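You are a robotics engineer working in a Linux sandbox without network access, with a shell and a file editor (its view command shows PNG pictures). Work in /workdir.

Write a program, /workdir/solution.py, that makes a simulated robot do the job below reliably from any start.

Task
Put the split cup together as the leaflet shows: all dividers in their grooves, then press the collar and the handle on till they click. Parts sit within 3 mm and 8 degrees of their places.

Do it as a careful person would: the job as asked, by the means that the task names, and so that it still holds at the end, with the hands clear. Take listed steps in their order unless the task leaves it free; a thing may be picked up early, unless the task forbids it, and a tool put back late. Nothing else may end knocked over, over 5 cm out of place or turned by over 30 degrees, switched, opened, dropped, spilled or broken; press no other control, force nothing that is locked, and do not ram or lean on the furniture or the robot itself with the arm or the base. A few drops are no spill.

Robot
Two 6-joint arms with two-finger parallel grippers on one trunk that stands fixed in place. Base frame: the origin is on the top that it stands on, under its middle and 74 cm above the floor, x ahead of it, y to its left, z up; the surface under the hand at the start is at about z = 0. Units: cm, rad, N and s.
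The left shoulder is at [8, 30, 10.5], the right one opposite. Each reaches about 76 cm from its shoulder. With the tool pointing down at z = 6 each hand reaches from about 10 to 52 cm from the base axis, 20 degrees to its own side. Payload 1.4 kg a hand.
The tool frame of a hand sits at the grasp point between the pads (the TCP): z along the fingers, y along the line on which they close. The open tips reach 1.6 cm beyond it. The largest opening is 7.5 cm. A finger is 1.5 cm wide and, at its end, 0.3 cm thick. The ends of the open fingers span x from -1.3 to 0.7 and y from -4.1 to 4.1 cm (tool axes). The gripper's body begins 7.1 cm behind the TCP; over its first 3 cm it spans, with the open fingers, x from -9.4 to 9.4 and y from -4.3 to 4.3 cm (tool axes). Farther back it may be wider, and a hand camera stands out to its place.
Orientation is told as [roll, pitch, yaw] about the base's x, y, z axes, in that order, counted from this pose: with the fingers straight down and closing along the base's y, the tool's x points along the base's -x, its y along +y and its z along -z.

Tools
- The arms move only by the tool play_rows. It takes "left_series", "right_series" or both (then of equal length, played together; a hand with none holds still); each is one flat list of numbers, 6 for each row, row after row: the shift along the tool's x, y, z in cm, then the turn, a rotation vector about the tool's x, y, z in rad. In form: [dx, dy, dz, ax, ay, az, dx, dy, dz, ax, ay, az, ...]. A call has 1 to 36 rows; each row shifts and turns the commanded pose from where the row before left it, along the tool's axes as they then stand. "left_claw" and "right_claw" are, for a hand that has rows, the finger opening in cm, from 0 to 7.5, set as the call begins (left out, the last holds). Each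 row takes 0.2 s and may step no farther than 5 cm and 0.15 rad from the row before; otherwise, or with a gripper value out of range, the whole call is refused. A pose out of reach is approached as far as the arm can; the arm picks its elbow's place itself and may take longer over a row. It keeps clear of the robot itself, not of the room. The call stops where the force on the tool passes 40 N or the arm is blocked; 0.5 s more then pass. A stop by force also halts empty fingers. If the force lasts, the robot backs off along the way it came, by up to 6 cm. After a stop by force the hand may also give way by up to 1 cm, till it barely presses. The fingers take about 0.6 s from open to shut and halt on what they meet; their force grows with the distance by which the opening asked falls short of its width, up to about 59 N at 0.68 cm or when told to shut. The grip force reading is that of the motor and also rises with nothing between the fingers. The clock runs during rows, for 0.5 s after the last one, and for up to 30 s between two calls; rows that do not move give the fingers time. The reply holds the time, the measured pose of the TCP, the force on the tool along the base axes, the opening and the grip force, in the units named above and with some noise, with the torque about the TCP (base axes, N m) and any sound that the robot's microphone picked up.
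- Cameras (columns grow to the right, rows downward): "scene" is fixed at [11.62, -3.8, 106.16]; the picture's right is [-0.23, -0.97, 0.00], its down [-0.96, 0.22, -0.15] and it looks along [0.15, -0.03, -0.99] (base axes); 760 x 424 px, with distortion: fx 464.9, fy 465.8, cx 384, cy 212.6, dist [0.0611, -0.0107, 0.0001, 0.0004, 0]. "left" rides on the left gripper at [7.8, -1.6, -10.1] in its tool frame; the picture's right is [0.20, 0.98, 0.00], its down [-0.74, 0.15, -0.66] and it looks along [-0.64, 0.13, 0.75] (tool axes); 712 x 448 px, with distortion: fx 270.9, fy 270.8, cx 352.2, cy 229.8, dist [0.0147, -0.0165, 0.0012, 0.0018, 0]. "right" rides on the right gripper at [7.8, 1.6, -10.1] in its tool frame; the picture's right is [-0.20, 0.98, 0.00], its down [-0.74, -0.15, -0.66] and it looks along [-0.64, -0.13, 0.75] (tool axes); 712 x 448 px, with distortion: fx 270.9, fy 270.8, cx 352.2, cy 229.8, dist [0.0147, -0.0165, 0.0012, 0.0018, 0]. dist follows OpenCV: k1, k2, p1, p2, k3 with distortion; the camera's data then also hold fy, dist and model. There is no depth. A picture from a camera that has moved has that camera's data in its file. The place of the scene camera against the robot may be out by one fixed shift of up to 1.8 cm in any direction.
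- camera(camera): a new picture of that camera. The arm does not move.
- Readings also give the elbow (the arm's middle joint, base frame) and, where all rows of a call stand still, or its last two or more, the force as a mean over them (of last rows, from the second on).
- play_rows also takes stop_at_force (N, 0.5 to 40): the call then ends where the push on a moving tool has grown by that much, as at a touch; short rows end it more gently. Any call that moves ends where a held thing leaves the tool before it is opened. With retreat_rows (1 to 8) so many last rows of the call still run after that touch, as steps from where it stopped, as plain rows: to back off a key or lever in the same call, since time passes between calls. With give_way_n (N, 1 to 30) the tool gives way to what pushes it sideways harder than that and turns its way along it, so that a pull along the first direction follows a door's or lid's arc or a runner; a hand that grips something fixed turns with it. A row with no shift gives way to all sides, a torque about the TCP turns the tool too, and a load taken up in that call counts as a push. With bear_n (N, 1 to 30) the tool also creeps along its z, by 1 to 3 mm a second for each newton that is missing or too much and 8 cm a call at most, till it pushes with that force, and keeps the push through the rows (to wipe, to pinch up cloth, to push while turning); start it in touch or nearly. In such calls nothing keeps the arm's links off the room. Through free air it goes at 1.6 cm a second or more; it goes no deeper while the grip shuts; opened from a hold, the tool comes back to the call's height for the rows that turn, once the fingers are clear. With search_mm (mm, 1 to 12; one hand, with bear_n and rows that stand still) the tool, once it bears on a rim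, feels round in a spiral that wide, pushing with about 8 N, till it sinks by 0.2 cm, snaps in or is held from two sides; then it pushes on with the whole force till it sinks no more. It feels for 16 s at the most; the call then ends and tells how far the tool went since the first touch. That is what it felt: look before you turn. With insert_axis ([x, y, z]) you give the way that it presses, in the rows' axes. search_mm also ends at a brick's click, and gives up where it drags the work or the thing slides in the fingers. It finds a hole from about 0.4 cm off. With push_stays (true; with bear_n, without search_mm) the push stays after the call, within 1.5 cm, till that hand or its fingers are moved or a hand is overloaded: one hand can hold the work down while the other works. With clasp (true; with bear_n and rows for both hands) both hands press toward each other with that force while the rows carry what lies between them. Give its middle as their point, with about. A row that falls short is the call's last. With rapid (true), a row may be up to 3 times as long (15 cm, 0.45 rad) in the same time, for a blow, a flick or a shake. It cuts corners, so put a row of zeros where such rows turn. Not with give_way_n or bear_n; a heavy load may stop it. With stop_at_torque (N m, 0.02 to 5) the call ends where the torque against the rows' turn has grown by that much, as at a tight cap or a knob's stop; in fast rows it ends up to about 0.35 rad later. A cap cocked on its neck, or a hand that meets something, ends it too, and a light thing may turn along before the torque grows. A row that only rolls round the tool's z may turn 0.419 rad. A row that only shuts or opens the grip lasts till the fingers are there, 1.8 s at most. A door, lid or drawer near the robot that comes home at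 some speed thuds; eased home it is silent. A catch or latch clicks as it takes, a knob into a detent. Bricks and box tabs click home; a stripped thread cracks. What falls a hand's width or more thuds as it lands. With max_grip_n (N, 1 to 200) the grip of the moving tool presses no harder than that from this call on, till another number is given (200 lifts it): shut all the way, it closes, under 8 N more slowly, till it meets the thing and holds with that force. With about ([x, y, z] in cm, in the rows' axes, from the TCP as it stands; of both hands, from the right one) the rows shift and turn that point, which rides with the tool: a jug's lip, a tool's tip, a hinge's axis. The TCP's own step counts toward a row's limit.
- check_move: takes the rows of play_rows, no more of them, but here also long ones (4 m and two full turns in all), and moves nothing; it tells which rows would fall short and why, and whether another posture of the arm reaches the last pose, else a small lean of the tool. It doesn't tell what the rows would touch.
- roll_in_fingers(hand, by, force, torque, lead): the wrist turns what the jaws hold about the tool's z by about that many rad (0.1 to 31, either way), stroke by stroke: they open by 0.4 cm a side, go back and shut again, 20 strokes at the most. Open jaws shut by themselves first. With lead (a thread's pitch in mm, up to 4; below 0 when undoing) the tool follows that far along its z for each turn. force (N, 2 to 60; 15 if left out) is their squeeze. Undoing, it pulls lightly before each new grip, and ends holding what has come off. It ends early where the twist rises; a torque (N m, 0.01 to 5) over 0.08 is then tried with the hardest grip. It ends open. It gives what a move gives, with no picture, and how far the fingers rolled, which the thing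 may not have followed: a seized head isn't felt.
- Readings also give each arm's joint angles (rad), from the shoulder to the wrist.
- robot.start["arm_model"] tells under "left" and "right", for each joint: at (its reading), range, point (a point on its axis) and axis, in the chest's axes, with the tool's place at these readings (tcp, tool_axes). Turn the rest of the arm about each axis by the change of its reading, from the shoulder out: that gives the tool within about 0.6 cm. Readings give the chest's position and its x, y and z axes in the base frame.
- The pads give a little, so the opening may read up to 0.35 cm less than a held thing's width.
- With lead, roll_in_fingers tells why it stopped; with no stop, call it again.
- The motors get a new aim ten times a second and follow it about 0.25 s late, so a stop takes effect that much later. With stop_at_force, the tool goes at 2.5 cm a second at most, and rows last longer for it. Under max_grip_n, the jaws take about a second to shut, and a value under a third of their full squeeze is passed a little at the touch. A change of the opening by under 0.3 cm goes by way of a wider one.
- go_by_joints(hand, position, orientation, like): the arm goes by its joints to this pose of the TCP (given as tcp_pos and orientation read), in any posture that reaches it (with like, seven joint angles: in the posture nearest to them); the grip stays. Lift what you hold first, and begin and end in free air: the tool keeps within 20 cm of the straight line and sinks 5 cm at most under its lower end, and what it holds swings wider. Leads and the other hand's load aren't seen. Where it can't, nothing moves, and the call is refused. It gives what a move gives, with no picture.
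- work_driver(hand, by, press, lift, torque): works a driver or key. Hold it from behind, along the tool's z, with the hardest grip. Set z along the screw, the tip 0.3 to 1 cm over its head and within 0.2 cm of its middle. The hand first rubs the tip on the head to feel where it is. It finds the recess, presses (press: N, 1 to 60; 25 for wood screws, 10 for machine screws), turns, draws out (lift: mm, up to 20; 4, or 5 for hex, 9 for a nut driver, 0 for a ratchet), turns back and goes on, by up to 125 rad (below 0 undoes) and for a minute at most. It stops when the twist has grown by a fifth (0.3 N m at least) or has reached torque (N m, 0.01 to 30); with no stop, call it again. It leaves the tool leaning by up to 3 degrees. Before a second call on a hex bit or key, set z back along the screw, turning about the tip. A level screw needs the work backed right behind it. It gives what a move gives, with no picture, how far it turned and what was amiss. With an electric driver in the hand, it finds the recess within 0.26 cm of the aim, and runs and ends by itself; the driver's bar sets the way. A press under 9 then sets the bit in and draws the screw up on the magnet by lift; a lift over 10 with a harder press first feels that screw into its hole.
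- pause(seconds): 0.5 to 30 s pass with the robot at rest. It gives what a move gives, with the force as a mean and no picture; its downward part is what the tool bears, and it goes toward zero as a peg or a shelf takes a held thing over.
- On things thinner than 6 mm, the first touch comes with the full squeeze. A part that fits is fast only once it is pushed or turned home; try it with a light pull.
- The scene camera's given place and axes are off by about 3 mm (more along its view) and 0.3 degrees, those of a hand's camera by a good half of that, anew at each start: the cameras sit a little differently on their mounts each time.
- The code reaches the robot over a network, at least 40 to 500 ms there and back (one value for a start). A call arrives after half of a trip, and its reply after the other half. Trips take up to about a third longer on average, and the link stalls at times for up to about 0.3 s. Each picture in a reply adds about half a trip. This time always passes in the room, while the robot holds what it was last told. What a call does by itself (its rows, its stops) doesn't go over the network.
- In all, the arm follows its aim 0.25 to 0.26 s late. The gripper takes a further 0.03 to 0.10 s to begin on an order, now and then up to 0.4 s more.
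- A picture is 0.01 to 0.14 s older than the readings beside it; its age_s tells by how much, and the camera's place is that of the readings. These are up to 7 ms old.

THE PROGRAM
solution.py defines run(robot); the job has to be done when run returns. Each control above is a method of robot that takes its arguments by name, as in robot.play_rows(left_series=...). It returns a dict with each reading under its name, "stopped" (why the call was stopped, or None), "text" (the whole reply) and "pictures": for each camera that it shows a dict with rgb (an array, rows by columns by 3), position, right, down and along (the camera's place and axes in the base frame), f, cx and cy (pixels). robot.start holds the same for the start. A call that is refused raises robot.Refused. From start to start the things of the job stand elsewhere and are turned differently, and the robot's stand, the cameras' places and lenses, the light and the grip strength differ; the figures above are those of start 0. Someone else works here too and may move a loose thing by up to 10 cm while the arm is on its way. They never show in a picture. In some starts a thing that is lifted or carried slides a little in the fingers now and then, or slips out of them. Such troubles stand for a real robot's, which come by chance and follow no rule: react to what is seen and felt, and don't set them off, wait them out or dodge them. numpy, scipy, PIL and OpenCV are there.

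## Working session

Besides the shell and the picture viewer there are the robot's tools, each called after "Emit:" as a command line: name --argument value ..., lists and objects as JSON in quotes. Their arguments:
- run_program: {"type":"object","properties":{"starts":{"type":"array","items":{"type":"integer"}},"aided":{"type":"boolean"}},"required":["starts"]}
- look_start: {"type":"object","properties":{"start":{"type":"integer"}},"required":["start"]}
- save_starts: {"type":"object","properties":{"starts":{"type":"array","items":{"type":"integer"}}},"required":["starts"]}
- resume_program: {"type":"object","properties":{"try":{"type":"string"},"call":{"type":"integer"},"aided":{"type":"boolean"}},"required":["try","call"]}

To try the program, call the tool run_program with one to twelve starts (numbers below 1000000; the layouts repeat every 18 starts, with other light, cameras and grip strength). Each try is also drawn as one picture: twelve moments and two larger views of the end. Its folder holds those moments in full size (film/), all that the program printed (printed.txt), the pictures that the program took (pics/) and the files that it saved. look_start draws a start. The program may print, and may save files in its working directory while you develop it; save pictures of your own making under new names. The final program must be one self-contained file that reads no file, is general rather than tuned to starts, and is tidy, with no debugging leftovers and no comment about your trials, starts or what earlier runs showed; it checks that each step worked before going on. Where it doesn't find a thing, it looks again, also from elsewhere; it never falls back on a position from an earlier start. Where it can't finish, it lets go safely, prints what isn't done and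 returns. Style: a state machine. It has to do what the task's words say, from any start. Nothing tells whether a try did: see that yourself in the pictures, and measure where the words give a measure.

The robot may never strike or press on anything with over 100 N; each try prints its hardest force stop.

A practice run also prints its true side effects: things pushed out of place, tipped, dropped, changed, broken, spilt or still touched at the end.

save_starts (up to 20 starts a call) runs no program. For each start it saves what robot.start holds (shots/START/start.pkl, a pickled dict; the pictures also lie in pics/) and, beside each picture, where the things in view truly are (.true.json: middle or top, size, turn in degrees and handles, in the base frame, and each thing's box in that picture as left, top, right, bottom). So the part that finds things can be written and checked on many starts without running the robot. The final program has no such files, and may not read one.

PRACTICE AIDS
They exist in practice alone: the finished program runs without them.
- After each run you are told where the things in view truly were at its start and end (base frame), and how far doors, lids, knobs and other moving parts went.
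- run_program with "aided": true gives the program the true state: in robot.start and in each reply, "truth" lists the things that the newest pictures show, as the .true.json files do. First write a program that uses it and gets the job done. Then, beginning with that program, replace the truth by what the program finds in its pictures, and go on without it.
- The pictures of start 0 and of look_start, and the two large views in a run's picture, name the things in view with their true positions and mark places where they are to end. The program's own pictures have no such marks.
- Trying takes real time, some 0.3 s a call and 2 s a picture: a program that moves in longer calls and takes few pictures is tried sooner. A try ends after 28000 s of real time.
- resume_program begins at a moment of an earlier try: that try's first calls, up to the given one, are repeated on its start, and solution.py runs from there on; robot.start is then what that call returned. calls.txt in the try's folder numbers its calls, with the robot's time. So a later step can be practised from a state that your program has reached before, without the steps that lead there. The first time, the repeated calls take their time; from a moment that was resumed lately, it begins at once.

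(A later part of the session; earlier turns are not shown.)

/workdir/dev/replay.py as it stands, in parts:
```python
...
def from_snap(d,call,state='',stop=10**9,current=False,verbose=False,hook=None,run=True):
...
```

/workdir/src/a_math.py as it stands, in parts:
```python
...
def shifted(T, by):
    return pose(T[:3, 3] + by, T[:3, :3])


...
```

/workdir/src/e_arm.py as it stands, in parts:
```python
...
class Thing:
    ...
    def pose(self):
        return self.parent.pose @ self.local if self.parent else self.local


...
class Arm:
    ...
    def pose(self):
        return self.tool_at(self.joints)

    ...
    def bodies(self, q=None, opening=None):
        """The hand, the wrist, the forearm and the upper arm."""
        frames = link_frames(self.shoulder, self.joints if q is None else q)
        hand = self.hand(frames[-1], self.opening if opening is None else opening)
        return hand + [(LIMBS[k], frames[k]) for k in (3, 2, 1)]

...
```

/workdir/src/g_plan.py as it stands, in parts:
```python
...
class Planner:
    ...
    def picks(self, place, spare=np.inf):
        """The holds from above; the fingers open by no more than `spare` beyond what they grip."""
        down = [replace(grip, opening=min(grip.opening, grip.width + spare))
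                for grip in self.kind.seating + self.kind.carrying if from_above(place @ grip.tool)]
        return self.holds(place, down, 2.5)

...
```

```bash
cd /workdir; cat src/f_cell.py
```

```text
# ---------------------------------------------------------------- the work cell

class Trouble(Exception):
    """A step did not work out; the state machine takes stock and tries again."""


FIT_NOISE = spread(0.015, 0.0015)
NO_SLACK = np.zeros((6, 6))
HINT, GOOD_FIT, SURE_FIT, FEWEST_EDGES = 0.27, 0.42, 0.72, 50
PARKED = np.array([0.2, -0.25, -0.1, -0.3, 0, 0])
VIEW_AXES = np.array([tool_axes(radians(heading), radians(tilt), radians(roll))
                      for heading in range(-180, 180, 15) for tilt in (-5, 8, 20, 32, 45, 58)
                      for roll in (0, 30, -30, 60, -60, 90, -90)])


@dataclass
class Find:
    """A pose at which a search has seen a thing, and where its middle is."""
    merit: float
    pose: np.ndarray
    place: np.ndarray


def shortest_route(lengths, free):
    """The nodes after node 0 on the shortest route to node 1 whose legs are all free, or None."""
    passed = set()
    while True:
        distances, before = dijkstra(lengths, indices=0, return_predecessors=True)
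        if np.isinf(distances[1]):
            return None
        route = [1]
        while route[0]:
            route.insert(0, before[route[0]])
        for a, b in sorted(zip(route, route[1:]), key=min):
            if (a, b) not in passed and not free(a, b):
                lengths[a, b] = lengths[b, a] = np.inf
                break
            passed.add((a, b))
        else:
            return route[1:]


class Standpoint:
    """A camera's pose that stays: it stands in for a hand's camera when a picture is kept while the arm moves on."""
    name = "kept"

    def __init__(self, belief):
        self.belief, self.frame = belief, None
        self.slot = belief.new_slot([1.0] * 3 + [0.006] * 3)

    def keep(self, view):
        camera = view.eye.camera()
        self.belief.copy(camera, self.slot)
        self.frame, view.eye = camera.pose, self
        return view

    def camera(self):
        return self.belief.guess(self.frame, self.slot)


class SceneCamera(Standpoint):
    name = "scene"

    def __init__(self, robot, belief):
        super().__init__(belief)
        self.robot = robot

    def picture(self):
        view = View(self.robot.camera(camera=self.name)["pictures"][self.name], self)
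        self.frame = view.frame
        return view


class Haze:
    """A grid of values around a place that tell how well the pictures agree that a part's shade is there."""

    STEP = 0.4

    def __init__(self, place):
        self.origin = np.r_[place[:2] - 14, -self.STEP]
        self.points = self.origin + self.STEP * np.moveaxis(np.indices((70, 70, 50)), 0, -1)
        self.values = np.zeros(self.points.shape[:3])

    def _mean(self, values, points):
        cells = np.clip(np.round((points - self.origin) / self.STEP).astype(int), 0, np.array(values.shape) - 1)
        return values[tuple(np.moveaxis(cells, -1, 0))].mean(-1)

    def poses(self, solid):
        """Poses in which the solid lies within high values, the best first: random ones that have climbed uphill."""
        probes = DICE.permutation(solid.probes - solid.middle)[:90]
        weights = np.maximum(self.values.ravel(), 0) ** 3 + 1e-12
        turns = Rotation.from_quat(DICE.normal(size=(40000, 4))).as_matrix()
        middles = DICE.choice(self.points.reshape(-1, 3), len(turns), p=weights / weights.sum())
        middles -= np.einsum("nij,nj->ni", turns, DICE.choice(probes, len(turns)))
        for blur, keep, strides in ((2.0, 1500, [1.0] * 12), (1.0, 500, [0.6] * 30), (0.6, 200, [0.3] * 40 + [0.15] * 30)):
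            values = gaussian_filter(maximum_filter(self.values, int(1.5 * blur) | 1), blur)
            scores = self._mean(values, probes @ turns.transpose(0, 2, 1) + middles[:, None])
            turns, middles, scores = (each[np.argsort(-scores)[:keep]] for each in (turns, middles, scores))
            for stride in strides:
                moved = middles + DICE.normal(0, 0.6 * stride, (keep, 3))
                turned = turns @ Rotation.from_rotvec(DICE.normal(0, stride / solid.radius, (keep, 3))).as_matrix()
                new = self._mean(values, probes @ turned.transpose(0, 2, 1) + moved[:, None])
                better = new > scores
                turns[better], middles[better], scores[better] = turned[better], moved[better], new[better]
        return [pose(middles[k] - turns[k] @ solid.middle, turns[k]) for k in np.argsort(-scores)]


class Cell:
    """What is known of the things and the arms, and the ways to look at them and move among them."""

    def __init__(self, robot):
        self.belief = belief = Belief()
        self.arms = self.left, self.right = Arm(robot, "left", belief), Arm(robot, "right", belief)
        self.scene, self.standpoints = SceneCamera(robot, belief), [Standpoint(belief) for _ in range(5)]
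        self.board, self.cup = Thing(belief, "board"), Thing(belief, "cup", CUP)
        self.parts = [Thing(belief, *step) for step in STEPS]
        self.seated = []

    def other(self, arm):
        return self.right if arm is self.left else self.left

    @property
    def clicks(self):
        return self.left.clicks + self.right.clicks

    def fixtures(self):
        if not self.board.known:
            return [(POLE, HERE), (UNSURVEYED, HERE)]
        T = self.board.pose
        on_board = [(BOARD, HERE), (LEAFLET, HERE), *FITTINGS]
        return [(TABLE, HERE), (POLE, HERE)] + [(solid, T @ place) for solid, place in on_board]

    def things(self, *but):
        return [(thing.kind.solid, thing.pose) for thing in [self.cup, *self.parts] if thing.known and thing not in but]

    def obstacles(self, arm, *but):
        return self.fixtures() + self.things(arm.load, *but) + self.other(arm).bodies()

    def seats(self, part):
        seat = self.cup.pose @ part.seat
        return [seat] if part.kind.twin is None else [seat, seat @ part.kind.twin]

    def on_board(self, point, margin=0.0):
        place = apply(inv(self.board.pose), point)[:2]
        return np.all((place > BOARD.low[:2] - margin) & (place < BOARD.high[:2] + margin))

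    # -- seeing

    def _built_in(self, thing):
        """The parts that are fitted as one with the cup, once they hide much of it."""
        return self.seated if thing is self.cup and len(self.seated) >= 4 else []

    def _members(self, thing):
        members = [(thing.kind.solid, HERE)] + [(NEST, HERE)] * (thing is self.cup)
        return members + [(part.kind.solid, part.seat) for part in self._built_in(thing)]

    def _landmarks(self, thing):
        """What a search goes by: for the cup, also the dividers in their holders."""
        standing = [part for part in self.parts if thing is self.cup and part.holder is not None]
        return self._members(thing) + [(part.kind.solid, part.holder) for part in standing]

    def _in_the_way(self, eye, thing, grow=0.06):
        """What may hide the thing, in the camera's frame."""
        solids = [(solid, T, grow) for solid, T in self.things(thing, *self._built_in(thing))]
        if self.board.known:
            solids += [(solid, T, 0.05) for solid, T in self.fixtures()[3:]]
            if thing.kind.solid.shade == "dark":
                solids.append((BOARD, self.board.pose, 0.25))
        if eye not in self.standpoints:
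            solids += [(solid, T, 0.3 + grow) for arm in self.arms if arm is not eye for solid, T in arm.bodies()]
        back = inv(eye.camera().pose)
        return [(solid, back @ T, by) for solid, T, by in solids]

    def _fit(self, thing, view):
        """Fits a thing where it is believed to be; a good fit goes into the belief."""
        guess = view.eye.camera().inverse() @ thing.guess()
        cov, ray = self.belief.spread_of(guess) + FIT_NOISE, inv(guess.pose)[:3, 3] - thing.kind.solid.middle
        cov[:3, :3] += np.outer(ray, ray) * thing.kind.depth_doubt ** 2
        fit = view.locate(self._members(thing), guess.pose, cov, self._in_the_way(view.eye, thing))
        DBG_fit(self, view.eye, view, thing, guess, fit, GOOD_FIT)  #DBG
        good = fit.merit >= GOOD_FIT and (thing is not self.cup or fit.count >= FEWEST_EDGES)
        if good:
            self.belief.absorb(guess, cov, fit)
        return good, fit.merit, fit.count

    def sight(self, thing, *views, slacks=(NO_SLACK,)):
        """Measures a thing in pictures from which nothing has moved since; False if it is not seen in any.

        `slacks` are ever wider covariances by which it may have moved. A wider one is taken only
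        if all the pictures together fit clearly better with it.
        """
        before, best = self.belief.save(), (-np.inf, False, None)
        for rank, slack in enumerate(slacks):
            for order in [views, views[::-1]][:len(views) if rank else 1]:
                self.belief.restore(before)
                thing.loosen(slack)
                DBG_hold()  #DBG
                good, merits, counts = zip(*(self._fit(thing, view) for view in order))
                edges = sum(counts) + 1
                score = np.dot(merits, counts) / edges - rank * (0.03 + 2 / edges)
                DBG_release(score > best[0] and (any(good) or not rank), rank, score)  #DBG
                if score > best[0] and (any(good) or not rank):
                    best = score, any(good), self.belief.save()
            if best[0] > SURE_FIT:
                break
        DBG_flush()  #DBG
        self.belief.restore(best[2] if best[1] else before)
        return best[1]

    def is_gone(self, thing, views):
        """Whether the pictures show the thing's place, but not the thing."""
        before = self.belief.save()
        DBG_hold()  #DBG
        _, merits, counts = zip(*(self._fit(thing, view) for view in views))
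        self.belief.restore(before)
        return max(merits) < HINT and max(counts) >= 20

    def look(self, eye, *things):
        """One picture; gives those of the things that were seen where they are believed to be."""
        view = eye.picture()
        return [thing for thing in things if thing.known and self.sight(thing, view)]

    def lying(self, thing, T, shift, turn, lean=0.015):
        """The covariance of a thing that lies at about this pose."""
        middle = pose(apply(T, thing.kind.solid.middle))
        return carry_spread(spread([shift, shift, 0.03 + 3 * lean], [lean, lean, turn]), middle, T)

    def lay(self, thing, T, shift=1.0, turn=0.1, lean=0.015):
        """Believes that the thing lies at about this pose; the cup also tells where the board is."""
        if thing is self.cup:
            level = pose((*T[:2, 3], BOARD_TOP), rz(yaw_of(T)))
            self.board.put(None, level, spread([shift, shift, 0.03], [0.002, 0.002, turn]))
            self.cup.put(self.board, HERE, spread([0.06, 0.06, 0.01], [0.002, 0.002, 0.01]))
        else:
            thing.put(self.board, inv(self.board.pose) @ T, self.lying(thing, T, shift, turn, lean))

    def _seeds(self, thing, view, near):
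        """Places where the thing's middle may be, each with the level that it would rest on.

        They are patches of its colour, or for the cup all that both arms reach.
        """
        frame, solid = view.eye.camera().pose, thing.kind.solid
        if thing is self.cup:
            seeds = np.array([(x, y, 5.0) for x in range(23, 42, 6) for y in range(-21, 16, 5)])
            return [(seed, BOARD_TOP) for seed in seeds[view.open_to_view(apply(inv(frame), seeds))]]
        xs, ys = np.meshgrid(np.arange(10, 56, 0.5), np.arange(-54, 44, 0.5))
        heights = np.full_like(xs, BOARD_TOP + 0.6 * min(solid.high - solid.low))
        grid = apply(inv(frame), np.stack([xs, ys, heights], axis=-1))
        seeds = apply(frame, view.blobs(solid.shade, grid, solid.radius, self._in_the_way(view.eye, thing, 0.5), 12))
        seeds = [seed for seed in seeds if seed[0] > 13 and (thing.astray or self.on_board(seed, 3.0))
                 and (view.eye is self.scene or norm(seed - frame[:3, 3]) < 45)]
        seeds = seeds[:4] if near is None else [near] + [seed for seed in seeds if norm(seed - near) < 13][:2]
        return [(seed, BOARD_TOP * self.on_board(seed)) for seed in seeds]

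    def _candidates(self, thing, view, near):
        """Resting poses whose outlines suit the picture, the best first, each with the weight of such a rest."""
        kind, frame = thing.kind, view.eye.camera().pose
        back = inv(frame)

        def on_ray(T, point):
            """T, moved at its height till its middle is seen where this point is."""
            middle, eye = apply(T, kind.solid.middle), frame[:3, 3]
            return shifted(T, eye + (point - eye) * (middle[2] - eye[2]) / min(point[2] - eye[2], -1) - middle)

        def slide(weight, T, by, members=self._members(thing)):
            reach = by * view.focal[0] / max(apply(back @ T, kind.solid.middle)[2], 5)
            score, found = view.slide(members, back @ T, reach, scale=2 + int(reach > 40))
            return score * weight, weight, on_ray(T, apply(frame @ found, kind.solid.middle))

        slid = [slide(1.0, self.board.pose @ holder, 1.0) for holder in HOLDERS if thing.holder is not None]
        slid += [slide(1.0 if rank < 2 else 0.92, on_ray(kind.resting(rz(yaw) @ rest, 0, 0, level), seed), 2 + 0.25 * kind.solid.radius)
                 for seed, level in self._seeds(thing, view, near)
                 for rank, rest in enumerate(kind.rests[:None if thing.astray else kind.usual])
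                 for yaw in np.arange(0, 2 * pi, pi / 12)]
        slid = [max((slide(weight, kind.turned(T, turn), 1.0, self._landmarks(thing)) for turn in (-0.09, 0, 0.09)), key=by_score)
                for _, weight, T in sorted(slid, key=by_score, reverse=True)[:40]]
        candidates = []
        for _, weight, T in sorted(slid, key=by_score, reverse=True):
            if not any(kind.alike(T, other, 0.4, 0.06) for _, other in candidates):
                candidates.append((weight, T))
        return candidates

    def search(self, thing, view, near=None):
        """Searches the picture, or its part near a place, for a loose thing; the best find at each place."""
        thing.forget()
        kind, camera, others = thing.kind, view.eye.camera(), self._in_the_way(view.eye, thing)
        taken = [(solid, T) for solid, T in self.things() + self.fixtures()[3:] * self.board.known
                 if solid.shade == kind.solid.shade or not thing.astray]
        possible = ((weight, T) for weight, T in self._candidates(thing, view, near)
                    if any(gap([(kind.solid, shifted(T, 0.8 * way))], taken, 0.0) > -0.3 for way in (0 * X, X, -X, Y, -Y)))
        finds = []
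        for weight, T in islice(possible, 10):
            cov = self.lying(thing, T, 0.6, 0.12) + carry_spread(self.belief.spread_of(camera), camera.pose, T)
            fit = view.locate(self._landmarks(thing), inv(camera.pose) @ T, cov, others)
            in_sight = view.open_to_view(apply(fit.pose, kind.solid.points), others).mean()
            merit, seen = weight * fit.merit * min(1.0, 1.5 * in_sight), camera.pose @ fit.pose
            if merit > HINT and view.has_shade(kind.solid, fit.pose, others):
                place = apply(seen, kind.solid.middle)
                resting = kind.turned(T, rotvec(seen[:3, :3] @ T[:3, :3].T)[2])
                resting[:2, 3] += (place - apply(T, kind.solid.middle))[:2]
                finds.append(Find(merit, resting, place))
        finds.sort(key=lambda find: -find.merit)
        finds = [find for k, find in enumerate(finds) if all(norm(find.place - other.place) > 5 for other in finds[:k])]
        DBG_search(self, view.eye, view, thing, finds)  #DBG
        return finds

    def _haze(self, part, views, place):
        """Each picture votes for the spots that show the part's shade, unless a known thing has it, and against others."""
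        haze, shade = Haze(place), part.kind.solid.shade
        for view in views:
            back, others = inv(view.eye.camera().pose), self._in_the_way(view.eye, part, 0.15)
            alike = [(solid, T, 0.3) for solid, T, _ in others if solid.shade == shade or solid is LEAFLET]
            shaded = cv2.dilate(view.shaded(shade), np.ones((5, 5)))
            for values, points in zip(haze.values, apply(back, haze.points)):
                votes = 3 * cv2.remap(shaded, view.project(points).astype(np.float32), None, cv2.INTER_LINEAR) - 2
                votes[votes > 0] *= 0.2 + 0.8 * view.open_to_view(9 * points[votes > 0], alike)
                values += votes * view.open_to_view(points.reshape(-1, 3), others).reshape(votes.shape) / len(views)
        for values, points in zip(haze.values, haze.points):
            values.flat[~clear_of(points.reshape(-1, 1, 3), self.things() + self.fixtures(), -0.3)] = -1
        haze.values = np.maximum(haze.values, -1)
        return haze

    def _weigh(self, part, T, views, shift, turn):
        """Fits the part to all the pictures from this pose on, and leaves the belief as it is: (merit, pose)."""
        before = self.belief.save()
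        self.lay(part, T, shift, turn, turn)
        DBG_hold()  #DBG
        good, merits, counts = zip(*(self._fit(part, view) for view in views))
        DBG_trace(part, T, part.pose, merits, counts)  #DBG
        result = (sum(good) >= 2) * np.dot(merits, counts) / (sum(counts) + 20), part.pose
        self.belief.restore(before)
        return result

    def trace(self, part, views, place):
        """Searches kept pictures for a part that may lie any way near this place; True if it is found."""
        kind, poses = part.kind, [find.pose for view in views[:3] for find in self.search(part, view, place)[:1]]
        for T in self._haze(part, views, place).poses(kind.solid):
            if len(poses) < 15 and not any(kind.alike(T, other, 0.8, 0.25) for other in poses):
                poses.append(T)
        rough = sorted((self._weigh(part, T, views, 0.3, 0.08) for T in poses), key=by_score, reverse=True)
        merit, T = max((self._weigh(part, T, views[::-1], 0.15, 0.04) for _, T in rough[:4]), key=by_score)
        flat = kind.settled(T, BOARD_TOP * self.on_board(apply(T, kind.solid.middle)))
        self.lay(part, *((flat, 0.2, 0.04) if kind.alike(T, flat, 0.3, 0.07) else (T, 0.1, 0.02, 0.02)))
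        DBG("traced", merit, kind.alike(T, flat, 0.3, 0.07), apply(T, kind.solid.middle), "up", T[2, :3], DBG_truth(" ".join(part.name.split()[-2:])))  #DBG
        if merit > 0.5 and self.sight(part, *views):
            return True
        part.forget()
        return False

    # -- moving

    def clearance(self, arm, q, obstacles, opening=None, enough=3.0):
        bodies = arm.bodies(q, opening)
        load = [(arm.load.kind.solid, bodies[2][1] @ arm.load.local)] if arm.load else []
        return min(gap(bodies + load, obstacles, enough), gap(bodies[:4] + load, bodies[-1:], enough))

    def displaced(self, arm, q, by):
        """The joints for the tool, or the foot of its load, shifted so; the hand leans where its joints require it."""
        T, pivot, offsets = arm.tool_at(q), np.zeros(3), arm.belief.mean[arm.offsets]
        if arm.load:
            corners = apply(arm.load.local, arm.load.kind.solid.corners)
            heights = apply(T, corners)[:, 2]
            pivot = corners[heights < heights.min() + 1].mean(0)

        def miss(joints):
            U = arm.tool_at(joints)
            return np.r_[apply(U, pivot) - apply(T, pivot) - by, 4 * rotvec(U[:3, :3] @ T[:3, :3].T)]

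        bounds = [within_limits(limit, JOINT_ROOM) + offsets for limit in (JOINT_LOW, JOINT_HIGH)]
        return least_squares(miss, np.clip(q, *bounds), bounds=bounds, xtol=1e-3, max_nfev=12).x

    def way(self, arm, goal, opening=None):
        """Joint stops that lead to the goal clear of everything, or None.

        The stops are chosen from poses above and behind the way's two ends, and from random high ones.
        """
        start, obstacles = arm.joints, self.obstacles(arm)
        ends = [(arm.tool_at(q)[:3, 3], self.clearance(arm, q, obstacles, opening)) for q in (start, goal)]
        if ends[1][1] < 0 or arm.room(arm.tool_at(goal)) < 0:
            return None

        def clear(q, wanted, share):
            """The pose keeps the wanted clearance, or near the way's two ends a share of what they have."""
            tip = arm.tool_at(q)[:3, 3]
            need = min(wanted, *(min(room - 0.15, share * room) + 0.3 * max(norm((tip - at)[:2]), norm(tip - at) - 5)
                                 for at, room in ends))
            return need <= -0.3 or self.clearance(arm, q, obstacles, opening, need + 0.01) >= need

        def free(a, b, *terms):
            count = int(np.abs(b - a) @ JOINT_REACH / 2.5) + 2
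            return all(clear(a + (b - a) * k / count, *terms) for k in sorted(range(1, count), key=lambda k: -(k & -k)))

        if free(start, goal, 2.5, 1.0):
            return [goal]
        stops = [self.displaced(arm, q, distance * direction) for q in (start, goal)
                 for direction in (Z, -arm.tool_at(q)[:3, 2]) for distance in (2, 4.5, 7.5, 11, 16)]
        for more, *terms in ((8, 2.5, 1.0), (12, 1.0, 1.0), (30, 1.0, 0.4)):
            for _ in range(more):
                middle = start + (goal - start) * DICE.uniform()
                middle[1:4] += (PARKED - middle)[1:4] * DICE.uniform(0.3, 1)
                stops.append(within_limits(middle + DICE.normal(0, 0.01 * more + 0.1, 6), JOINT_ROOM))
            nodes = np.array([start, goal] + [q for q in stops if clear(q, *terms)])
            route = shortest_route(norm((nodes[:, None] - nodes) * JOINT_REACH, axis=2) + 2,
                                   lambda a, b: free(nodes[a], nodes[b], *terms))
            if route:
                return list(nodes[route])
        return None

    def reach(self, arm, goal, opening=None):
        """Goes to these joint angles, anew from where the arm falls short. Gives False if there is no way."""
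        for _ in range(3):
            stops = self.way(arm, goal, opening)
            if stops is None or arm.travel(stops, opening):
                return stops is not None
            if arm.reply["stopped"]:
                raise Trouble(f"the {arm.name} arm was stopped on its way")
        return False

    def move(self, arm, goal, opening=None):
        """Goes to these joint angles; the other arm makes way if it must."""
        if not (self.reach(arm, goal, opening) or (self.park(self.other(arm)) and self.reach(arm, goal, opening))):
            raise Trouble(f"the {arm.name} arm found no free way")

    def park(self, arm):
        """Takes an empty hand up and aside; True if it has gone there."""
        goal = PARKED * [np.sign(arm.shoulder[1]), 1, 1, 1, 1, 1]
        return not arm.load and norm(goal - arm.joints) > 0.2 and self.reach(arm, goal)

    def has_room(self, arm, T):
        """Whether the arm reaches this tool pose, and all of it behind the fingers fits there."""
        bulk = arm.bodies(joints_for(arm.shoulder, T))[2:]
        return arm.room(T) > 0 and gap(bulk, self.obstacles(arm), 0.0) > -0.25

    def vantages(self, arm, target, wishes, distance, subject=(), avoid=(), margin=2.0, size=1.5):
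        """Joint angles from which the arm's camera sees the target, the best first.

        `wishes` are the directions to look along. The `subject` things do not count as being in the way
        of the target and what lies within `size` of it.
        """
        eye = arm.mount[:3, 3]
        poses, costs = [], []
        for slant, extra in ((0.33, 0.0), (0.5, 0.15)):
            directions = VIEW_AXES @ unit(np.array([-slant, -0.05 * eye[1], 1]))
            off = np.arccos(np.clip(directions @ unit(np.array(wishes, float)).T, -1, 1)).min(1)
            for stretch in (1.0, 1.15, 1.35, 1.6):
                stack = np.tile(HERE, (len(VIEW_AXES), 1, 1))
                stack[:, :3, :3], stack[:, :3, 3] = VIEW_AXES, target - stretch * distance * directions - VIEW_AXES @ eye
                poses.append(stack)
                costs.append(off + extra + 0.8 * (stretch - 1))
        poses, costs = np.vstack(poses), np.concatenate(costs)
        keep = (arm.room(poses) > 1.5 * JOINT_ROOM) & (poses[:, 2, 3] > (7.0 if self.board.known else 19.0))
        poses, joints = poses[keep], joints_for(arm.shoulder, poses[keep])
        costs = costs[keep] + 0.06 * norm(joints - arm.joints, axis=1)
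        order = np.argsort(costs)[:3000]
        poses, joints = poses[order], joints[order]
        obstacles = self.obstacles(arm) + list(avoid)
        screens = self.things(arm.load, *subject) + self.other(arm).bodies() + list(avoid)
        eyes = poses[:, :3, :3] @ eye + poses[:, :3, 3]
        hidden = [sum(solid.hides(apply(inv(T), target + size * off), apply(inv(T), eyes)) for solid, T in screens) > 0
                  for off in (0 * X, X, -X, Y, -Y)]
        outline = np.vstack([apply(T, solid.corners) for solid, T in arm.hand(HERE, 7.5)[2:]] + [(0, 0, 1.6)])
        outlines = outline @ poses[:, :3, :3].transpose(0, 2, 1) + poses[:, None, :3, 3]
        for k in np.flatnonzero((np.mean(hidden, axis=0) < 0.3) & clear_of(outlines, obstacles, margin))[:300]:
            if self.clearance(arm, joints[k], obstacles, 7.5, margin) >= margin:
                yield joints[k]

    def watch(self, arm, target, wishes, distance, **options):
        """Brings an empty hand's camera to bear on the target. Gives False if it cannot."""
        vantages = self.vantages(arm, np.array(target, float), wishes, distance, **options)
        return any(self.reach(arm, q, 7.5) for q in islice(vantages, 6))
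```

```bash
cd /workdir/dev; cat > /tmp/p1.py <<'EOF'
import sys; sys.path.insert(0,'/workdir/dev')
from replay import *
import numpy as np, time
np.set_printoptions(precision=2,suppress=True)
for d,c in (('/workdir/runs/018_start67',164),('/workdir/runs/018_start68',60)):
    G,job=from_snap(d,c,'make_plan',run=False,current=True)
    P=G['Planner'](job.cell,job.part,job.shunned,G['JOINT_ROOM']/2)
    T=job.part.pose; print(job.part.name,T, 'cup',job.cell.cup.pose[:3,3], 'shunned',job.shunned)
    gap=G['gap']; jf=G['joints_for']; shifted=G['shifted']; Z=G['Z']
    for spare in (np.inf,0.9):
        print('picks',[(h.arm.name,h.grip.number,round(h.cost,2)) for h in P.picks(T,spare)])
    for g in P.kind.seating+P.kind.carrying:
        tool=T@g.tool
        if G['from_above'](tool):
            s=''
            for arm in job.cell.arms:
                room=arm.room(np.array([tool,shifted(tool,2.5*Z)])).min()
                b=arm.bodies(jf(arm.shoulder,tool),min(g.opening,g.width+0.9)); around=P.obstacles+[(P.kind.solid,T)]
                s+=f' | {arm.name} room {room:.2f} bulk {gap(b[2:],around,2.5):.2f} fing {gap(b[:2],around,0.5):.2f}'
            print(g.number,g.width,g.tool[:3,3],'z',tool[:3,2],s)
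EOF
python3 /tmp/p1.py
```

```text
first short divider [[-0.31 -0.95  0.02 35.74]
 [-0.01 -0.02 -1.   -7.44]
 [ 0.95 -0.31 -0.01  5.58]
 [ 0.    0.    0.    1.  ]] cup [30.02 -7.6   1.8 ] shunned []
picks []
picks []
110 0.28 [0.25 0.   8.94] z [ 0.13  0.87 -0.47]  | left room -0.84 bulk -1.66 fing -0.89 | right room 0.39 bulk -0.63 fing -0.87
111 0.28 [0.34 0.   8.93] z [ 0.16  0.83 -0.54]  | left room -0.77 bulk -1.28 fing -0.88 | right room 0.40 bulk -0.79 fing -0.41
112 0.28 [0.43 0.   8.9 ] z [ 0.18  0.77 -0.61]  | left room -0.70 bulk -0.81 fing -0.42 | right room 0.40 bulk -0.51 fing -0.38
113 0.28 [0.51 0.   8.87] z [ 0.2   0.72 -0.67]  | left room -0.63 bulk -0.85 fing -0.92 | right room 0.40 bulk -0.19 fing 0.25
117 6.4 [ 3.47 -1.55  3.2 ] z [-0.84 -0.02 -0.54]  | left room -0.89 bulk -0.17 fing -0.86 | right room -1.13 bulk 2.50 fing -0.14
119 6.4 [ 2.99 -1.68  3.2 ] z [-0.84 -0.02 -0.54]  | left room -0.78 bulk -1.87 fing -0.82 | right room -0.97 bulk 1.25 fing -0.37
120 6.4 [ 3.51 -1.74  3.2 ] z [-0.67 -0.01 -0.74]  | left room -0.61 bulk -0.13 fing -0.87 | right room -0.83 bulk 2.50 fing -0.24
125 6.4 [-2.13 -1.55  3.2 ] z [-0.84 -0.02 -0.54]  | left room -0.81 bulk -1.88 fing -0.79 | right room -1.03 bulk -0.75 fing -0.02
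127 6.4 [-2.61 -1.68  3.2 ] z [-0.84 -0.02 -0.54]  | left room -0.71 bulk -1.69 fing -1.23 | right room -0.88 bulk -1.18 fing -0.72
128 6.4 [-2.09 -1.74  3.2 ] z [-0.67 -0.01 -0.74]  | left room -0.53 bulk -0.87 fing -0.90 | right room -0.73 bulk 0.26 fing -0.29
162 0.28 [4.   0.   2.95] z [ 0.31  0.01 -0.95]  | left room -0.54 bulk 1.08 fing -0.46 | right room 0.29 bulk 1.08 fing -0.46
163 0.28 [4.18 0.   3.23] z [ 0.29  0.27 -0.92]  | left room -0.68 bulk 1.49 fing -0.16 | right room 0.32 bulk 1.49 fing -0.16
164 0.28 [4.24 0.   3.57] z [ 0.26  0.51 -0.82]  | left room -0.84 bulk -0.01 fing -0.88 | right room 0.35 bulk 2.50 fing -0.15
165 0.28 [4.05 0.   2.69] z [ 0.3  -0.25 -0.92]  | left room -0.43 bulk 0.28 fing -0.41 | right room 0.24 bulk 0.28 fing -0.41
166 0.28 [4.   0.   3.45] z [ 0.31  0.01 -0.95]  | left room -0.09 bulk 0.60 fing -0.27 | right room -0.06 bulk 1.08 fing -0.16
167 0.28 [4.18 0.   3.17] z [ 0.3  -0.25 -0.92]  | left room 0.12 bulk 0.65 fing -0.33 | right room -0.25 bulk 0.65 fing -0.33
168 0.28 [4.24 0.   2.83] z [ 0.28 -0.49 -0.83]  | left room 0.22 bulk -0.06 fing -0.44 | right room -0.47 bulk -0.06 fing -0.44
169 0.28 [4.05 0.   3.71] z [ 0.29  0.27 -0.92]  | left room -0.28 bulk -0.37 fing -0.45 | right room 0.09 bulk 2.12 fing -0.18
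180 0.28 [ 0.37  0.   -0.34] z [ 0.17 -0.86 -0.48]  | left room -0.34 bulk -0.35 fing -0.86 | right room -0.85 bulk -0.41 fing -0.90
first tall divider [[ 0.89 -0.38  0.25 25.72]
 [-0.27 -0.    0.96  7.57]
 [-0.36 -0.93 -0.1   4.02]
 [ 0.    0.    0.    1.  ]] cup [28.49 -7.8   1.8 ] shunned []
picks []
picks []
28 6.4 [ 3.05 -1.5   3.2 ] z [-0.38 -0.   -0.93]  | left room 0.08 bulk -1.21 fing -0.81 | right room -0.31 bulk -1.87 fing -0.36
29 6.4 [ 2.61 -1.68  3.2 ] z [-0.13 -0.07 -0.99]  | left room 0.26 bulk -0.47 fing -0.89 | right room -0.25 bulk -0.59 fing -0.73
30 6.4 [ 2.09 -1.74  3.2 ] z [ 0.12 -0.14 -0.98]  | left room 0.32 bulk 0.82 fing -0.75 | right room -0.11 bulk 0.82 fing -0.75
31 6.4 [ 3.47 -1.55  3.2 ] z [-0.59  0.07 -0.8 ]  | left room -0.23 bulk -0.23 fing -0.98 | right room -0.41 bulk -1.70 fing -0.57
32 6.4 [ 2.55 -1.5   3.2 ] z [-0.38 -0.   -0.93]  | left room -0.77 bulk -0.18 fing -0.55 | right room -0.35 bulk -0.18 fing -0.55
33 6.4 [ 2.99 -1.68  3.2 ] z [-0.59  0.07 -0.8 ]  | left room -0.88 bulk -1.00 fing -0.55 | right room -0.46 bulk -1.87 fing -0.41
34 6.4 [ 3.51 -1.74  3.2 ] z [-0.77  0.13 -0.62]  | left room -0.98 bulk -0.39 fing -1.00 | right room -0.61 bulk -1.88 fing -0.84
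35 6.4 [ 2.13 -1.55  3.2 ] z [-0.13 -0.07 -0.99]  | left room -0.66 bulk -0.01 fing -0.83 | right room -0.08 bulk -0.01 fing -0.83
36 6.4 [-2.55 -1.5   3.2 ] z [-0.38 -0.   -0.93]  | left room 0.12 bulk -1.21 fing -0.55 | right room -0.34 bulk -1.40 fing -0.36
37 6.4 [-2.99 -1.68  3.2 ] z [-0.13 -0.07 -0.99]  | left room 0.30 bulk 0.98 fing -0.40 | right room -0.29 bulk 0.98 fing -0.40
38 6.4 [-3.51 -1.74  3.2 ] z [ 0.12 -0.14 -0.98]  | left room 0.34 bulk 1.29 fing -0.61 | right room -0.17 bulk 1.29 fing -0.61
39 6.4 [-2.13 -1.55  3.2 ] z [-0.59  0.07 -0.8 ]  | left room -0.12 bulk -1.88 fing -0.97 | right room -0.41 bulk -1.86 fing -0.30
40 6.4 [-3.05 -1.5   3.2 ] z [-0.38 -0.   -0.93]  | left room -0.71 bulk 1.08 fing -0.61 | right room -0.36 bulk 1.08 fing -0.61
41 6.4 [-2.61 -1.68  3.2 ] z [-0.59  0.07 -0.8 ]  | left room -0.84 bulk 1.36 fing -0.44 | right room -0.45 bulk 0.46 fing -0.39
42 6.4 [-2.09 -1.74  3.2 ] z [-0.77  0.13 -0.62]  | left room -0.95 bulk 0.17 fing -0.21 | right room -0.59 bulk 0.08 fing -0.06
43 6.4 [-3.47 -1.55  3.2 ] z [-0.13 -0.07 -0.99]  | left room -0.57 bulk 1.08 fing -0.65 | right room -0.14 bulk 1.08 fing -0.65
60 3.12 [ 0.   -1.5   7.15] z [-0.38 -0.   -0.93]  | left room 0.12 bulk -1.18 fing -0.23 | right room -0.69 bulk -1.18 fing -0.23
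61 3.12 [ 0.   -1.68  7.59] z [-0.43 -0.25 -0.87]  | left room 0.15 bulk -1.27 fing -0.81 | right room -0.65 bulk -0.66 fing -0.84
62 3.12 [ 0.   -1.74  8.11] z [-0.45 -0.49 -0.75]  | left room 0.15 bulk -1.81 fing -0.91 | right room -0.72 bulk -0.21 fing -0.86
63 3.12 [ 0.   -1.55  6.73] z [-0.3   0.25 -0.92]  | left room 0.05 bulk -1.43 fing -0.46 | right room -0.76 bulk -1.43 fing -0.46
64 3.12 [ 0.   -1.5   7.65] z [-0.38 -0.   -0.93]  | left room 0.14 bulk -1.75 fing -0.79 | right room -0.26 bulk -1.56 fing -0.71
65 3.12 [ 0.   -1.68  7.21] z [-0.3   0.25 -0.92]  | left room 0.05 bulk -1.78 fing -0.87 | right room -0.06 bulk -1.77 fing -0.58
66 3.12 [ 0.   -1.74  6.69] z [-0.2   0.48 -0.85]  | left room -0.06 bulk 0.06 fing -0.73 | right room 0.14 bulk 0.06 fing -0.73
67 3.12 [ 0.   -1.55  8.07] z [-0.43 -0.25 -0.87]  | left room 0.19 bulk -1.70 fing -0.34 | right room -0.44 bulk -1.55 fing -0.69
```

```bash
cd /workdir; ls runs/018_start67 runs/018_start68; ls runs/018_start67/film; ls runs/018_start67/pics | tail -30; grep "TROUBLE\|INJECT\|PLAN\|traced\|no plan\|STATE accept" runs/018_start67/log.txt | cut -c1-220 | head -50
```

```text
runs/018_start67:
calls.pkl
calls.txt
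film
film.png
fits
log.txt
pics
printed.txt
snaps
solution.py

runs/018_start68:
calls.pkl
calls.txt
film
film.png
fits
log.txt
pics
printed.txt
snaps
solution.py
00_0s.png
01_43s.png
02_66s.png
03_94s.png
04_116s.png
05_157s.png
06_191s.png
07_276s.png
08_337s.png
09_453s.png
10_545s.png
11_696s.png
210_left.json
210_left.png
212_right.json
212_right.png
215_right.json
215_right.png
217_right.json
217_right.png
221_left.json
221_left.png
225_left.json
225_left.png
226_right.json
226_right.png
230_right.json
230_right.png
232_right.json
232_right.png
236_left.json
236_left.png
239_left.json
239_left.png
241_right.json
241_right.png
244_right.json
244_right.png
246_right.json
246_right.png
250_left.json
250_left.png
[31 136s] PLAN right w0.28 at[0.3 0.  8.9] z[-0.   0.5 -0.9] x[ 0.  -0.9 -0.5] room0.26 c0.2 | seat right w0.28 at[0.3 0.  8.9] z[-0.   0.5 -0.9] x[ 0.  -0.9 -0.5] room0.31 c0.2 | meet None | spot None
[44 167s] INJECTED DROP first tall divider bring chest axes: [[1.0, 0.0, 0.0], [0.0, 1.0, 0.0], [0.0, 0.0, 1.0]]
[44 167s] TROUBLE the right arm was stopped on its way
[57 196s] traced 0.8334013391692617 False [30.72 -8.61 11.35] up [-0.78 -0.    0.62] [([30.1, -8.9, 11.4], -90.0, 51), ([33.5, 18.0, 7.2], -90.0, 0)]
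[57 196s] PLAN right w0.28 at[-0.3  0.   9.9] z[-0.   0.4 -0.9] x[-0.   0.9  0.4] room0.14 c0.3 | seat right w0.28 at[-0.3  0.   9.9] z[-0.   0.5 -0.9] x[ 0.  -0.9 -0.5] room0.31 c0.2 | meet None | spot None
[91 283s] STATE accept first tall divider
[91 283s] PLAN left w0.28 at[-0.3  0.   9.9] z[ 0.  -0.5 -0.9] x[-0.   0.9 -0.5] room0.32 c0.1 | seat left w0.28 at[-0.3  0.   9.9] z[ 0.  -0.5 -0.9] x[-0.   0.9 -0.5] room0.23 c0.7 | meet None | spot None
[107 320s] INJECTED DROP second tall divider bring chest axes: [[1.0, 0.0, 0.0], [0.0, 1.0, 0.0], [0.0, 0.0, 1.0]]
[107 320s] TROUBLE the left arm was stopped on its way
[113 324s] PLAN left w0.28 at[-0.6 -0.  10.1] z[ 0.  -0.5 -0.9] x[-0.   0.9 -0.5] room0.15 c0.0 | seat left w0.28 at[-0.6 -0.  10.1] z[ 0.  -0.6 -0.8] x[-0.   0.8 -0.6] room0.25 c0.6 | meet None | spot None
[138 358s] STATE accept second tall divider
[138 358s] PLAN left w0.28 at[-0.3  0.   8.9] z[ 0.  -0.5 -0.9] x[-0.   0.9 -0.5] room0.29 c0.1 | seat left w0.28 at[-0.3  0.   8.9] z[ 0.  -0.5 -0.9] x[-0.   0.9 -0.5] room0.21 c1.1 | meet None | spot None
[150 384s] INJECTED DROP first short divider bring chest axes: [[1.0, 0.0, 0.0], [0.0, 1.0, 0.0], [0.0, 0.0, 1.0]]
[150 384s] TROUBLE the left arm was stopped on its way
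[164 422s] traced 0.7851082316812805 False [ 35.84 -11.93   5.55] up [ 0.95 -0.31 -0.01] [([26.5, 18.0, 6.3], -90.0, 0), ([35.2, -12.5, 5.6], 0.0, 90)]
[164 422s] no plan
[164 422s] TROUBLE no grip takes the first short divider to its seat
[178 486s] traced 0.7309698552194204 False [ 35.77 -11.71   5.7 ] up [-0.95  0.31 -0.08] [([26.5, 18.0, 6.3], -90.0, 0), ([35.2, -12.5, 5.6], 0.0, 90)]
[178 486s] no plan
[178 486s] TROUBLE no grip takes the first short divider to its seat
[191 546s] traced 0.8007740041668342 False [ 35.77 -11.77   5.64] up [-0.95  0.31 -0.02] [([26.5, 18.0, 6.3], -90.0, 0), ([35.2, -12.5, 5.6], 0.0, 90)]
[191 546s] no plan
[191 546s] TROUBLE no grip takes the first short divider to its seat
[204 599s] traced 0.8049918593116618 False [ 35.77 -11.74   5.63] up [-0.95  0.31 -0.02] [([26.5, 18.0, 6.3], -90.0, 0), ([35.2, -12.5, 5.6], 0.0, 90)]
[204 599s] no plan
[204 599s] TROUBLE no grip takes the first short divider to its seat
[217 662s] traced 0.8075858177471709 False [ 35.79 -11.84   5.54] up [ 0.95 -0.31 -0.01] [([26.5, 18.0, 6.3], -90.0, 0), ([35.2, -12.5, 5.6], 0.0, 90)]
[217 662s] no plan
[217 662s] TROUBLE no grip takes the first short divider to its seat
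```

View /workdir/runs/018_start67/film/09_453s.png

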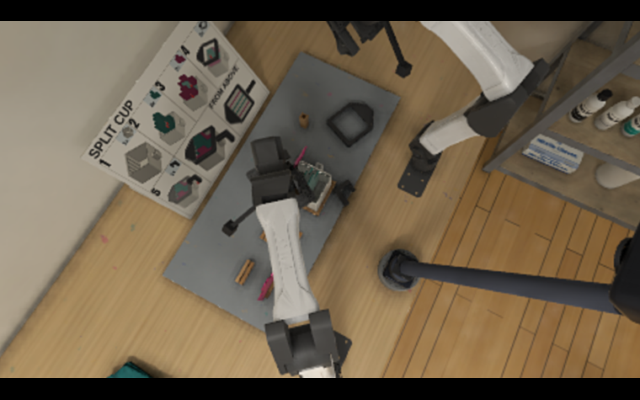

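```bash
cd /workdir; ls runs/018_start68/film; cat src/b_solid.py; cat src/a_math.py
```

```text
00_0s.png
01_35s.png
02_56s.png
03_68s.png
04_98s.png
05_113s.png
06_141s.png
07_174s.png
08_238s.png
09_307s.png
10_411s.png
11_484s.png
# ---------------------------------------------------------------- solids

def box(x0, x1, y0, y1, z0, z1):
    return np.array([[x, y, z] for x in (x0, x1) for y in (y0, y1) for z in (z0, z1)], float)


def prism(outline, axis, low, high):
    """A convex outline in the two other axes, drawn out along `axis`."""
    return np.vstack([np.insert(np.array(outline, float), axis, level, axis=1) for level in (low, high)])


def mirrored(piece, axis):
    return piece * np.where(np.arange(3) == axis, -1, 1)


class Solid:
    """A union of convex pieces, with points along its edges.

    `shade` names the picture channel in which the solid stands out from what lies behind it.
    With `creases`, edges between a well lit face and a shaded one count too.
    `rounding` is the radius of the real thing's edges.
    """

    def __init__(self, pieces, shade=None, creases=False, step=0.25, rounding=0.0):
        self.shade, self.rounding = shade, rounding
        self.corners = np.vstack(pieces)
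        self.low, self.high = self.corners.min(0), self.corners.max(0)
        self.middle = (self.low + self.high) / 2
        self.radius = norm(self.corners - self.middle, axis=1).max()
        hulls = [ConvexHull(piece) for piece in pieces]
        faces = [np.unique(hull.equations.round(6) + 0.0, axis=0) for hull in hulls]
        most = max(map(len, faces))
        self.planes = np.array([np.vstack([f] + [f[:1]] * (most - len(f))) for f in faces])
        self._sample_edges(hulls, step)
        self.probes = np.vstack([self.corners, self.points])
        self.probes = self.probes[np.unique((self.probes / 0.5).round(), axis=0, return_index=True)[1]]
        self.probes = np.unique(np.vstack([self.probes, self.corners]), axis=0)
        self.creases, self._lighter = creases, {}

    def _sample_edges(self, hulls, step):
        rows, first = [], 0
        for hull in hulls:
            for a, neighbours in enumerate(hull.neighbors):
                for b in neighbours[neighbours > a]:
                    na, nb = hull.equations[a, :3], hull.equations[b, :3]
                    if na @ nb < 0.999:
                        i, j = np.intersect1d(hull.simplices[a], hull.simplices[b])
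                        count = max(1, round(norm(hull.points[i] - hull.points[j]) / step))
                        rows += [(first + i, first + j, (k + 0.5) / count, *na, *nb) for k in range(count)]
            first += len(hull.points)
        rows = np.array(rows)
        start, end = self.corners[rows[:, 0].astype(int)], self.corners[rows[:, 1].astype(int)]
        points, na, nb = start + (end - start) * rows[:, 2:3], rows[:, 3:6], rows[:, 6:9]
        cosine = np.sum(na * nb, axis=1, keepdims=True)
        free = ((self.distance(points + 0.02 * unit(nb - cosine * na) - 0.002 * na) > 0)
                & (self.distance(points + 0.02 * unit(na - cosine * nb) - 0.002 * nb) > 0))
        self.points, self.tangents = points[free], unit(end - start)[free]
        self.normals = np.stack([na, nb], axis=1)[free]

    def _light(self, face, sky):
        """The share of the sky's light that falls on one of the two faces beside each edge point."""
        mine, other = self.normals[:, face], self.normals[:, 1 - face]
        spots = self.points + 0.01 * mine - 0.12 * unit(other - mine * np.sum(mine * other, axis=1)[:, None])
        return sum(np.clip(mine @ d, 0, 1) * ~self.hides(200 * d, spots) for d in sky) / norm(sky.sum(0))

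    def lighter(self, up):
        """How much more light the first face beside each edge point gets than the second."""
        key = tuple(np.round(1.3 * up))
        if key not in self._lighter:
            sky = np.array([rz(k * pi / 6) @ ry(slant) @ [0, 0, 1] for k in range(12) for slant in (0.4, 0.9, 1.3)])
            sky = sky @ (rz(np.arctan2(key[1], key[0])) @ ry(np.arccos(key[2] / norm(key)))).T
            self._lighter[key] = self._light(0, sky) - self._light(1, sky) if self.creases else np.zeros(len(self.points))
        return self._lighter[key]

    def rounded(self, index, facing):
        """These edge points, moved to where the rounded edge faces that way."""
        a, b = np.moveaxis(self.normals[index], 1, 0)
        return self.points[index] + self.rounding * (facing - (a + b) / (1 + np.sum(a * b, axis=1, keepdims=True)))

    def distance(self, points):
        """A lower bound of each point's distance to the solid; negative inside."""
        levels = points @ self.planes[..., :3].reshape(-1, 3).T + self.planes[..., 3].ravel()
        return levels.reshape(len(points), *self.planes.shape[:2]).max(2).min(1)

    def hides(self, eye, points, grow=0.0):
        """Which of the points the solid hides from the eye (all in the solid's frame)."""
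        rays = points - eye
        nearest = np.clip(rays @ (self.middle - eye) / np.sum(rays ** 2, axis=1), 0, 1)
        close = norm(eye + rays * nearest[:, None] - self.middle, axis=1) < self.radius + grow + 0.1
        hidden = np.zeros(len(points), bool)
        if close.any():
            level = self.planes[..., :3] @ eye + self.planes[..., 3] - grow
            rate = (rays[close] @ self.planes[..., :3].reshape(-1, 3).T).reshape(-1, *level.shape)
            at = -level / np.where(np.abs(rate) < 1e-9, 1e-9, rate)
            enter = np.where(rate <= -1e-9, at, 0).max(2)
            leave = np.where(rate > -1e-9, at, 1).min(2)
            hidden[close] = (np.minimum(leave, 1) - enter > 1e-4).any(1)
        return hidden


def gap(bodies, others, enough=3.0):
    """The least distance between two lists of (solid, pose), or `enough` if it is more."""
    least = enough
    for a, A in bodies:
        for b, B in others:
            if norm(apply(A, a.middle) - apply(B, b.middle)) - a.radius - b.radius < least:
                for probe, solid, T in ((a, b, inv(B) @ A), (b, a, inv(A) @ B)):
                    points = apply(T, probe.probes)
                    points = points[np.all((points > solid.low - least) & (points < solid.high + least), axis=1)]
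                    if len(points):
                        least = min(least, solid.distance(points).min())
                        if least < -0.35:
                            return least
    return least


def clear_of(points, others, margin):
    """Which rows of a table of points keep the margin from all the (solid, pose)."""
    clear = np.ones(len(points), bool)
    for solid, T in others:
        local = apply(inv(T), points)
        near = np.all((local > solid.low - margin) & (local < solid.high + margin), axis=2) & clear[:, None]
        if near.any():
            near[near] = solid.distance(local[near]) < margin
            clear &= ~near.any(1)
    return clear
"""Assembles the split cup: dividers into their grooves, then the collar, then the handle.

The arms' readings are off by some degrees, so every fine move is steered by the hand cameras:
solid models of the parts are fitted to the edges in the pictures. Lengths are in cm, angles in rad.
"""
from dataclasses import dataclass, field, replace
from itertools import count, islice, product
from operator import itemgetter

import cv2
import numpy as np
from numpy import pi, radians
from numpy.linalg import inv, norm
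from scipy.ndimage import gaussian_filter, maximum_filter
from scipy.optimize import least_squares
from scipy.sparse.csgraph import dijkstra
from scipy.spatial import ConvexHull
from scipy.spatial.transform import Rotation

by_score = itemgetter(0)


# ---------------------------------------------------------------- rigid motions

def rot(vector):
    return cv2.Rodrigues(np.array(vector, float))[0]


def rx(angle):
    return rot([angle, 0, 0])


def ry(angle):
    return rot([0, angle, 0])


def rz(angle):
    return rot([0, 0, angle])


def rotvec(R):
    skew = np.array([R[2, 1] - R[1, 2], R[0, 2] - R[2, 0], R[1, 0] - R[0, 1]]) / 2
    sine, cosine = norm(skew), (np.trace(R) - 1) / 2
    if sine < 1e-6:
        return skew if cosine > 0 else cv2.Rodrigues(np.array(R))[0].ravel()
    return skew / sine * np.arctan2(sine, cosine)


def pose(p=(0, 0, 0), R=np.eye(3)):
    T = np.eye(4)
    T[:3, :3], T[:3, 3] = R, p
    return T


def apply(T, points):
    return np.asarray(points, float) @ T[:3, :3].T + T[:3, 3]


def shifted(T, by):
    return pose(T[:3, 3] + by, T[:3, :3])


def nudge(T, twist):
    """T moved by a shift and a turn along its own axes."""
    return T @ pose(twist[:3], rot(twist[3:]))


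def twist_between(A, B):
    D = inv(A) @ B
    return np.r_[D[:3, 3], rotvec(D[:3, :3])]


def blend(A, B, share):
    return nudge(A, twist_between(A, B) * share)


def adjoint(T):
    R, (x, y, z) = T[:3, :3], T[:3, 3]
    return np.block([[R, np.array([[0, -z, y], [z, 0, -x], [-y, x, 0]]) @ R], [np.zeros((3, 3)), R]])


def spread(shift, turn):
    """Covariance of a pose from the standard deviations along and about its axes."""
    return np.diag(np.r_[np.broadcast_to(shift, 3), np.broadcast_to(turn, 3)] ** 2)


def carry_spread(cov, source, target):
    """The covariance of the frame `source`, told in the frame `target` that is fixed to it."""
    A = adjoint(inv(target) @ source)
    return A @ cov @ A.T


def yaw_of(T):
    return np.arctan2(T[1, 0], T[0, 0])


def unit(v):
    return v / (norm(v, axis=-1, keepdims=True) + 1e-12)
```

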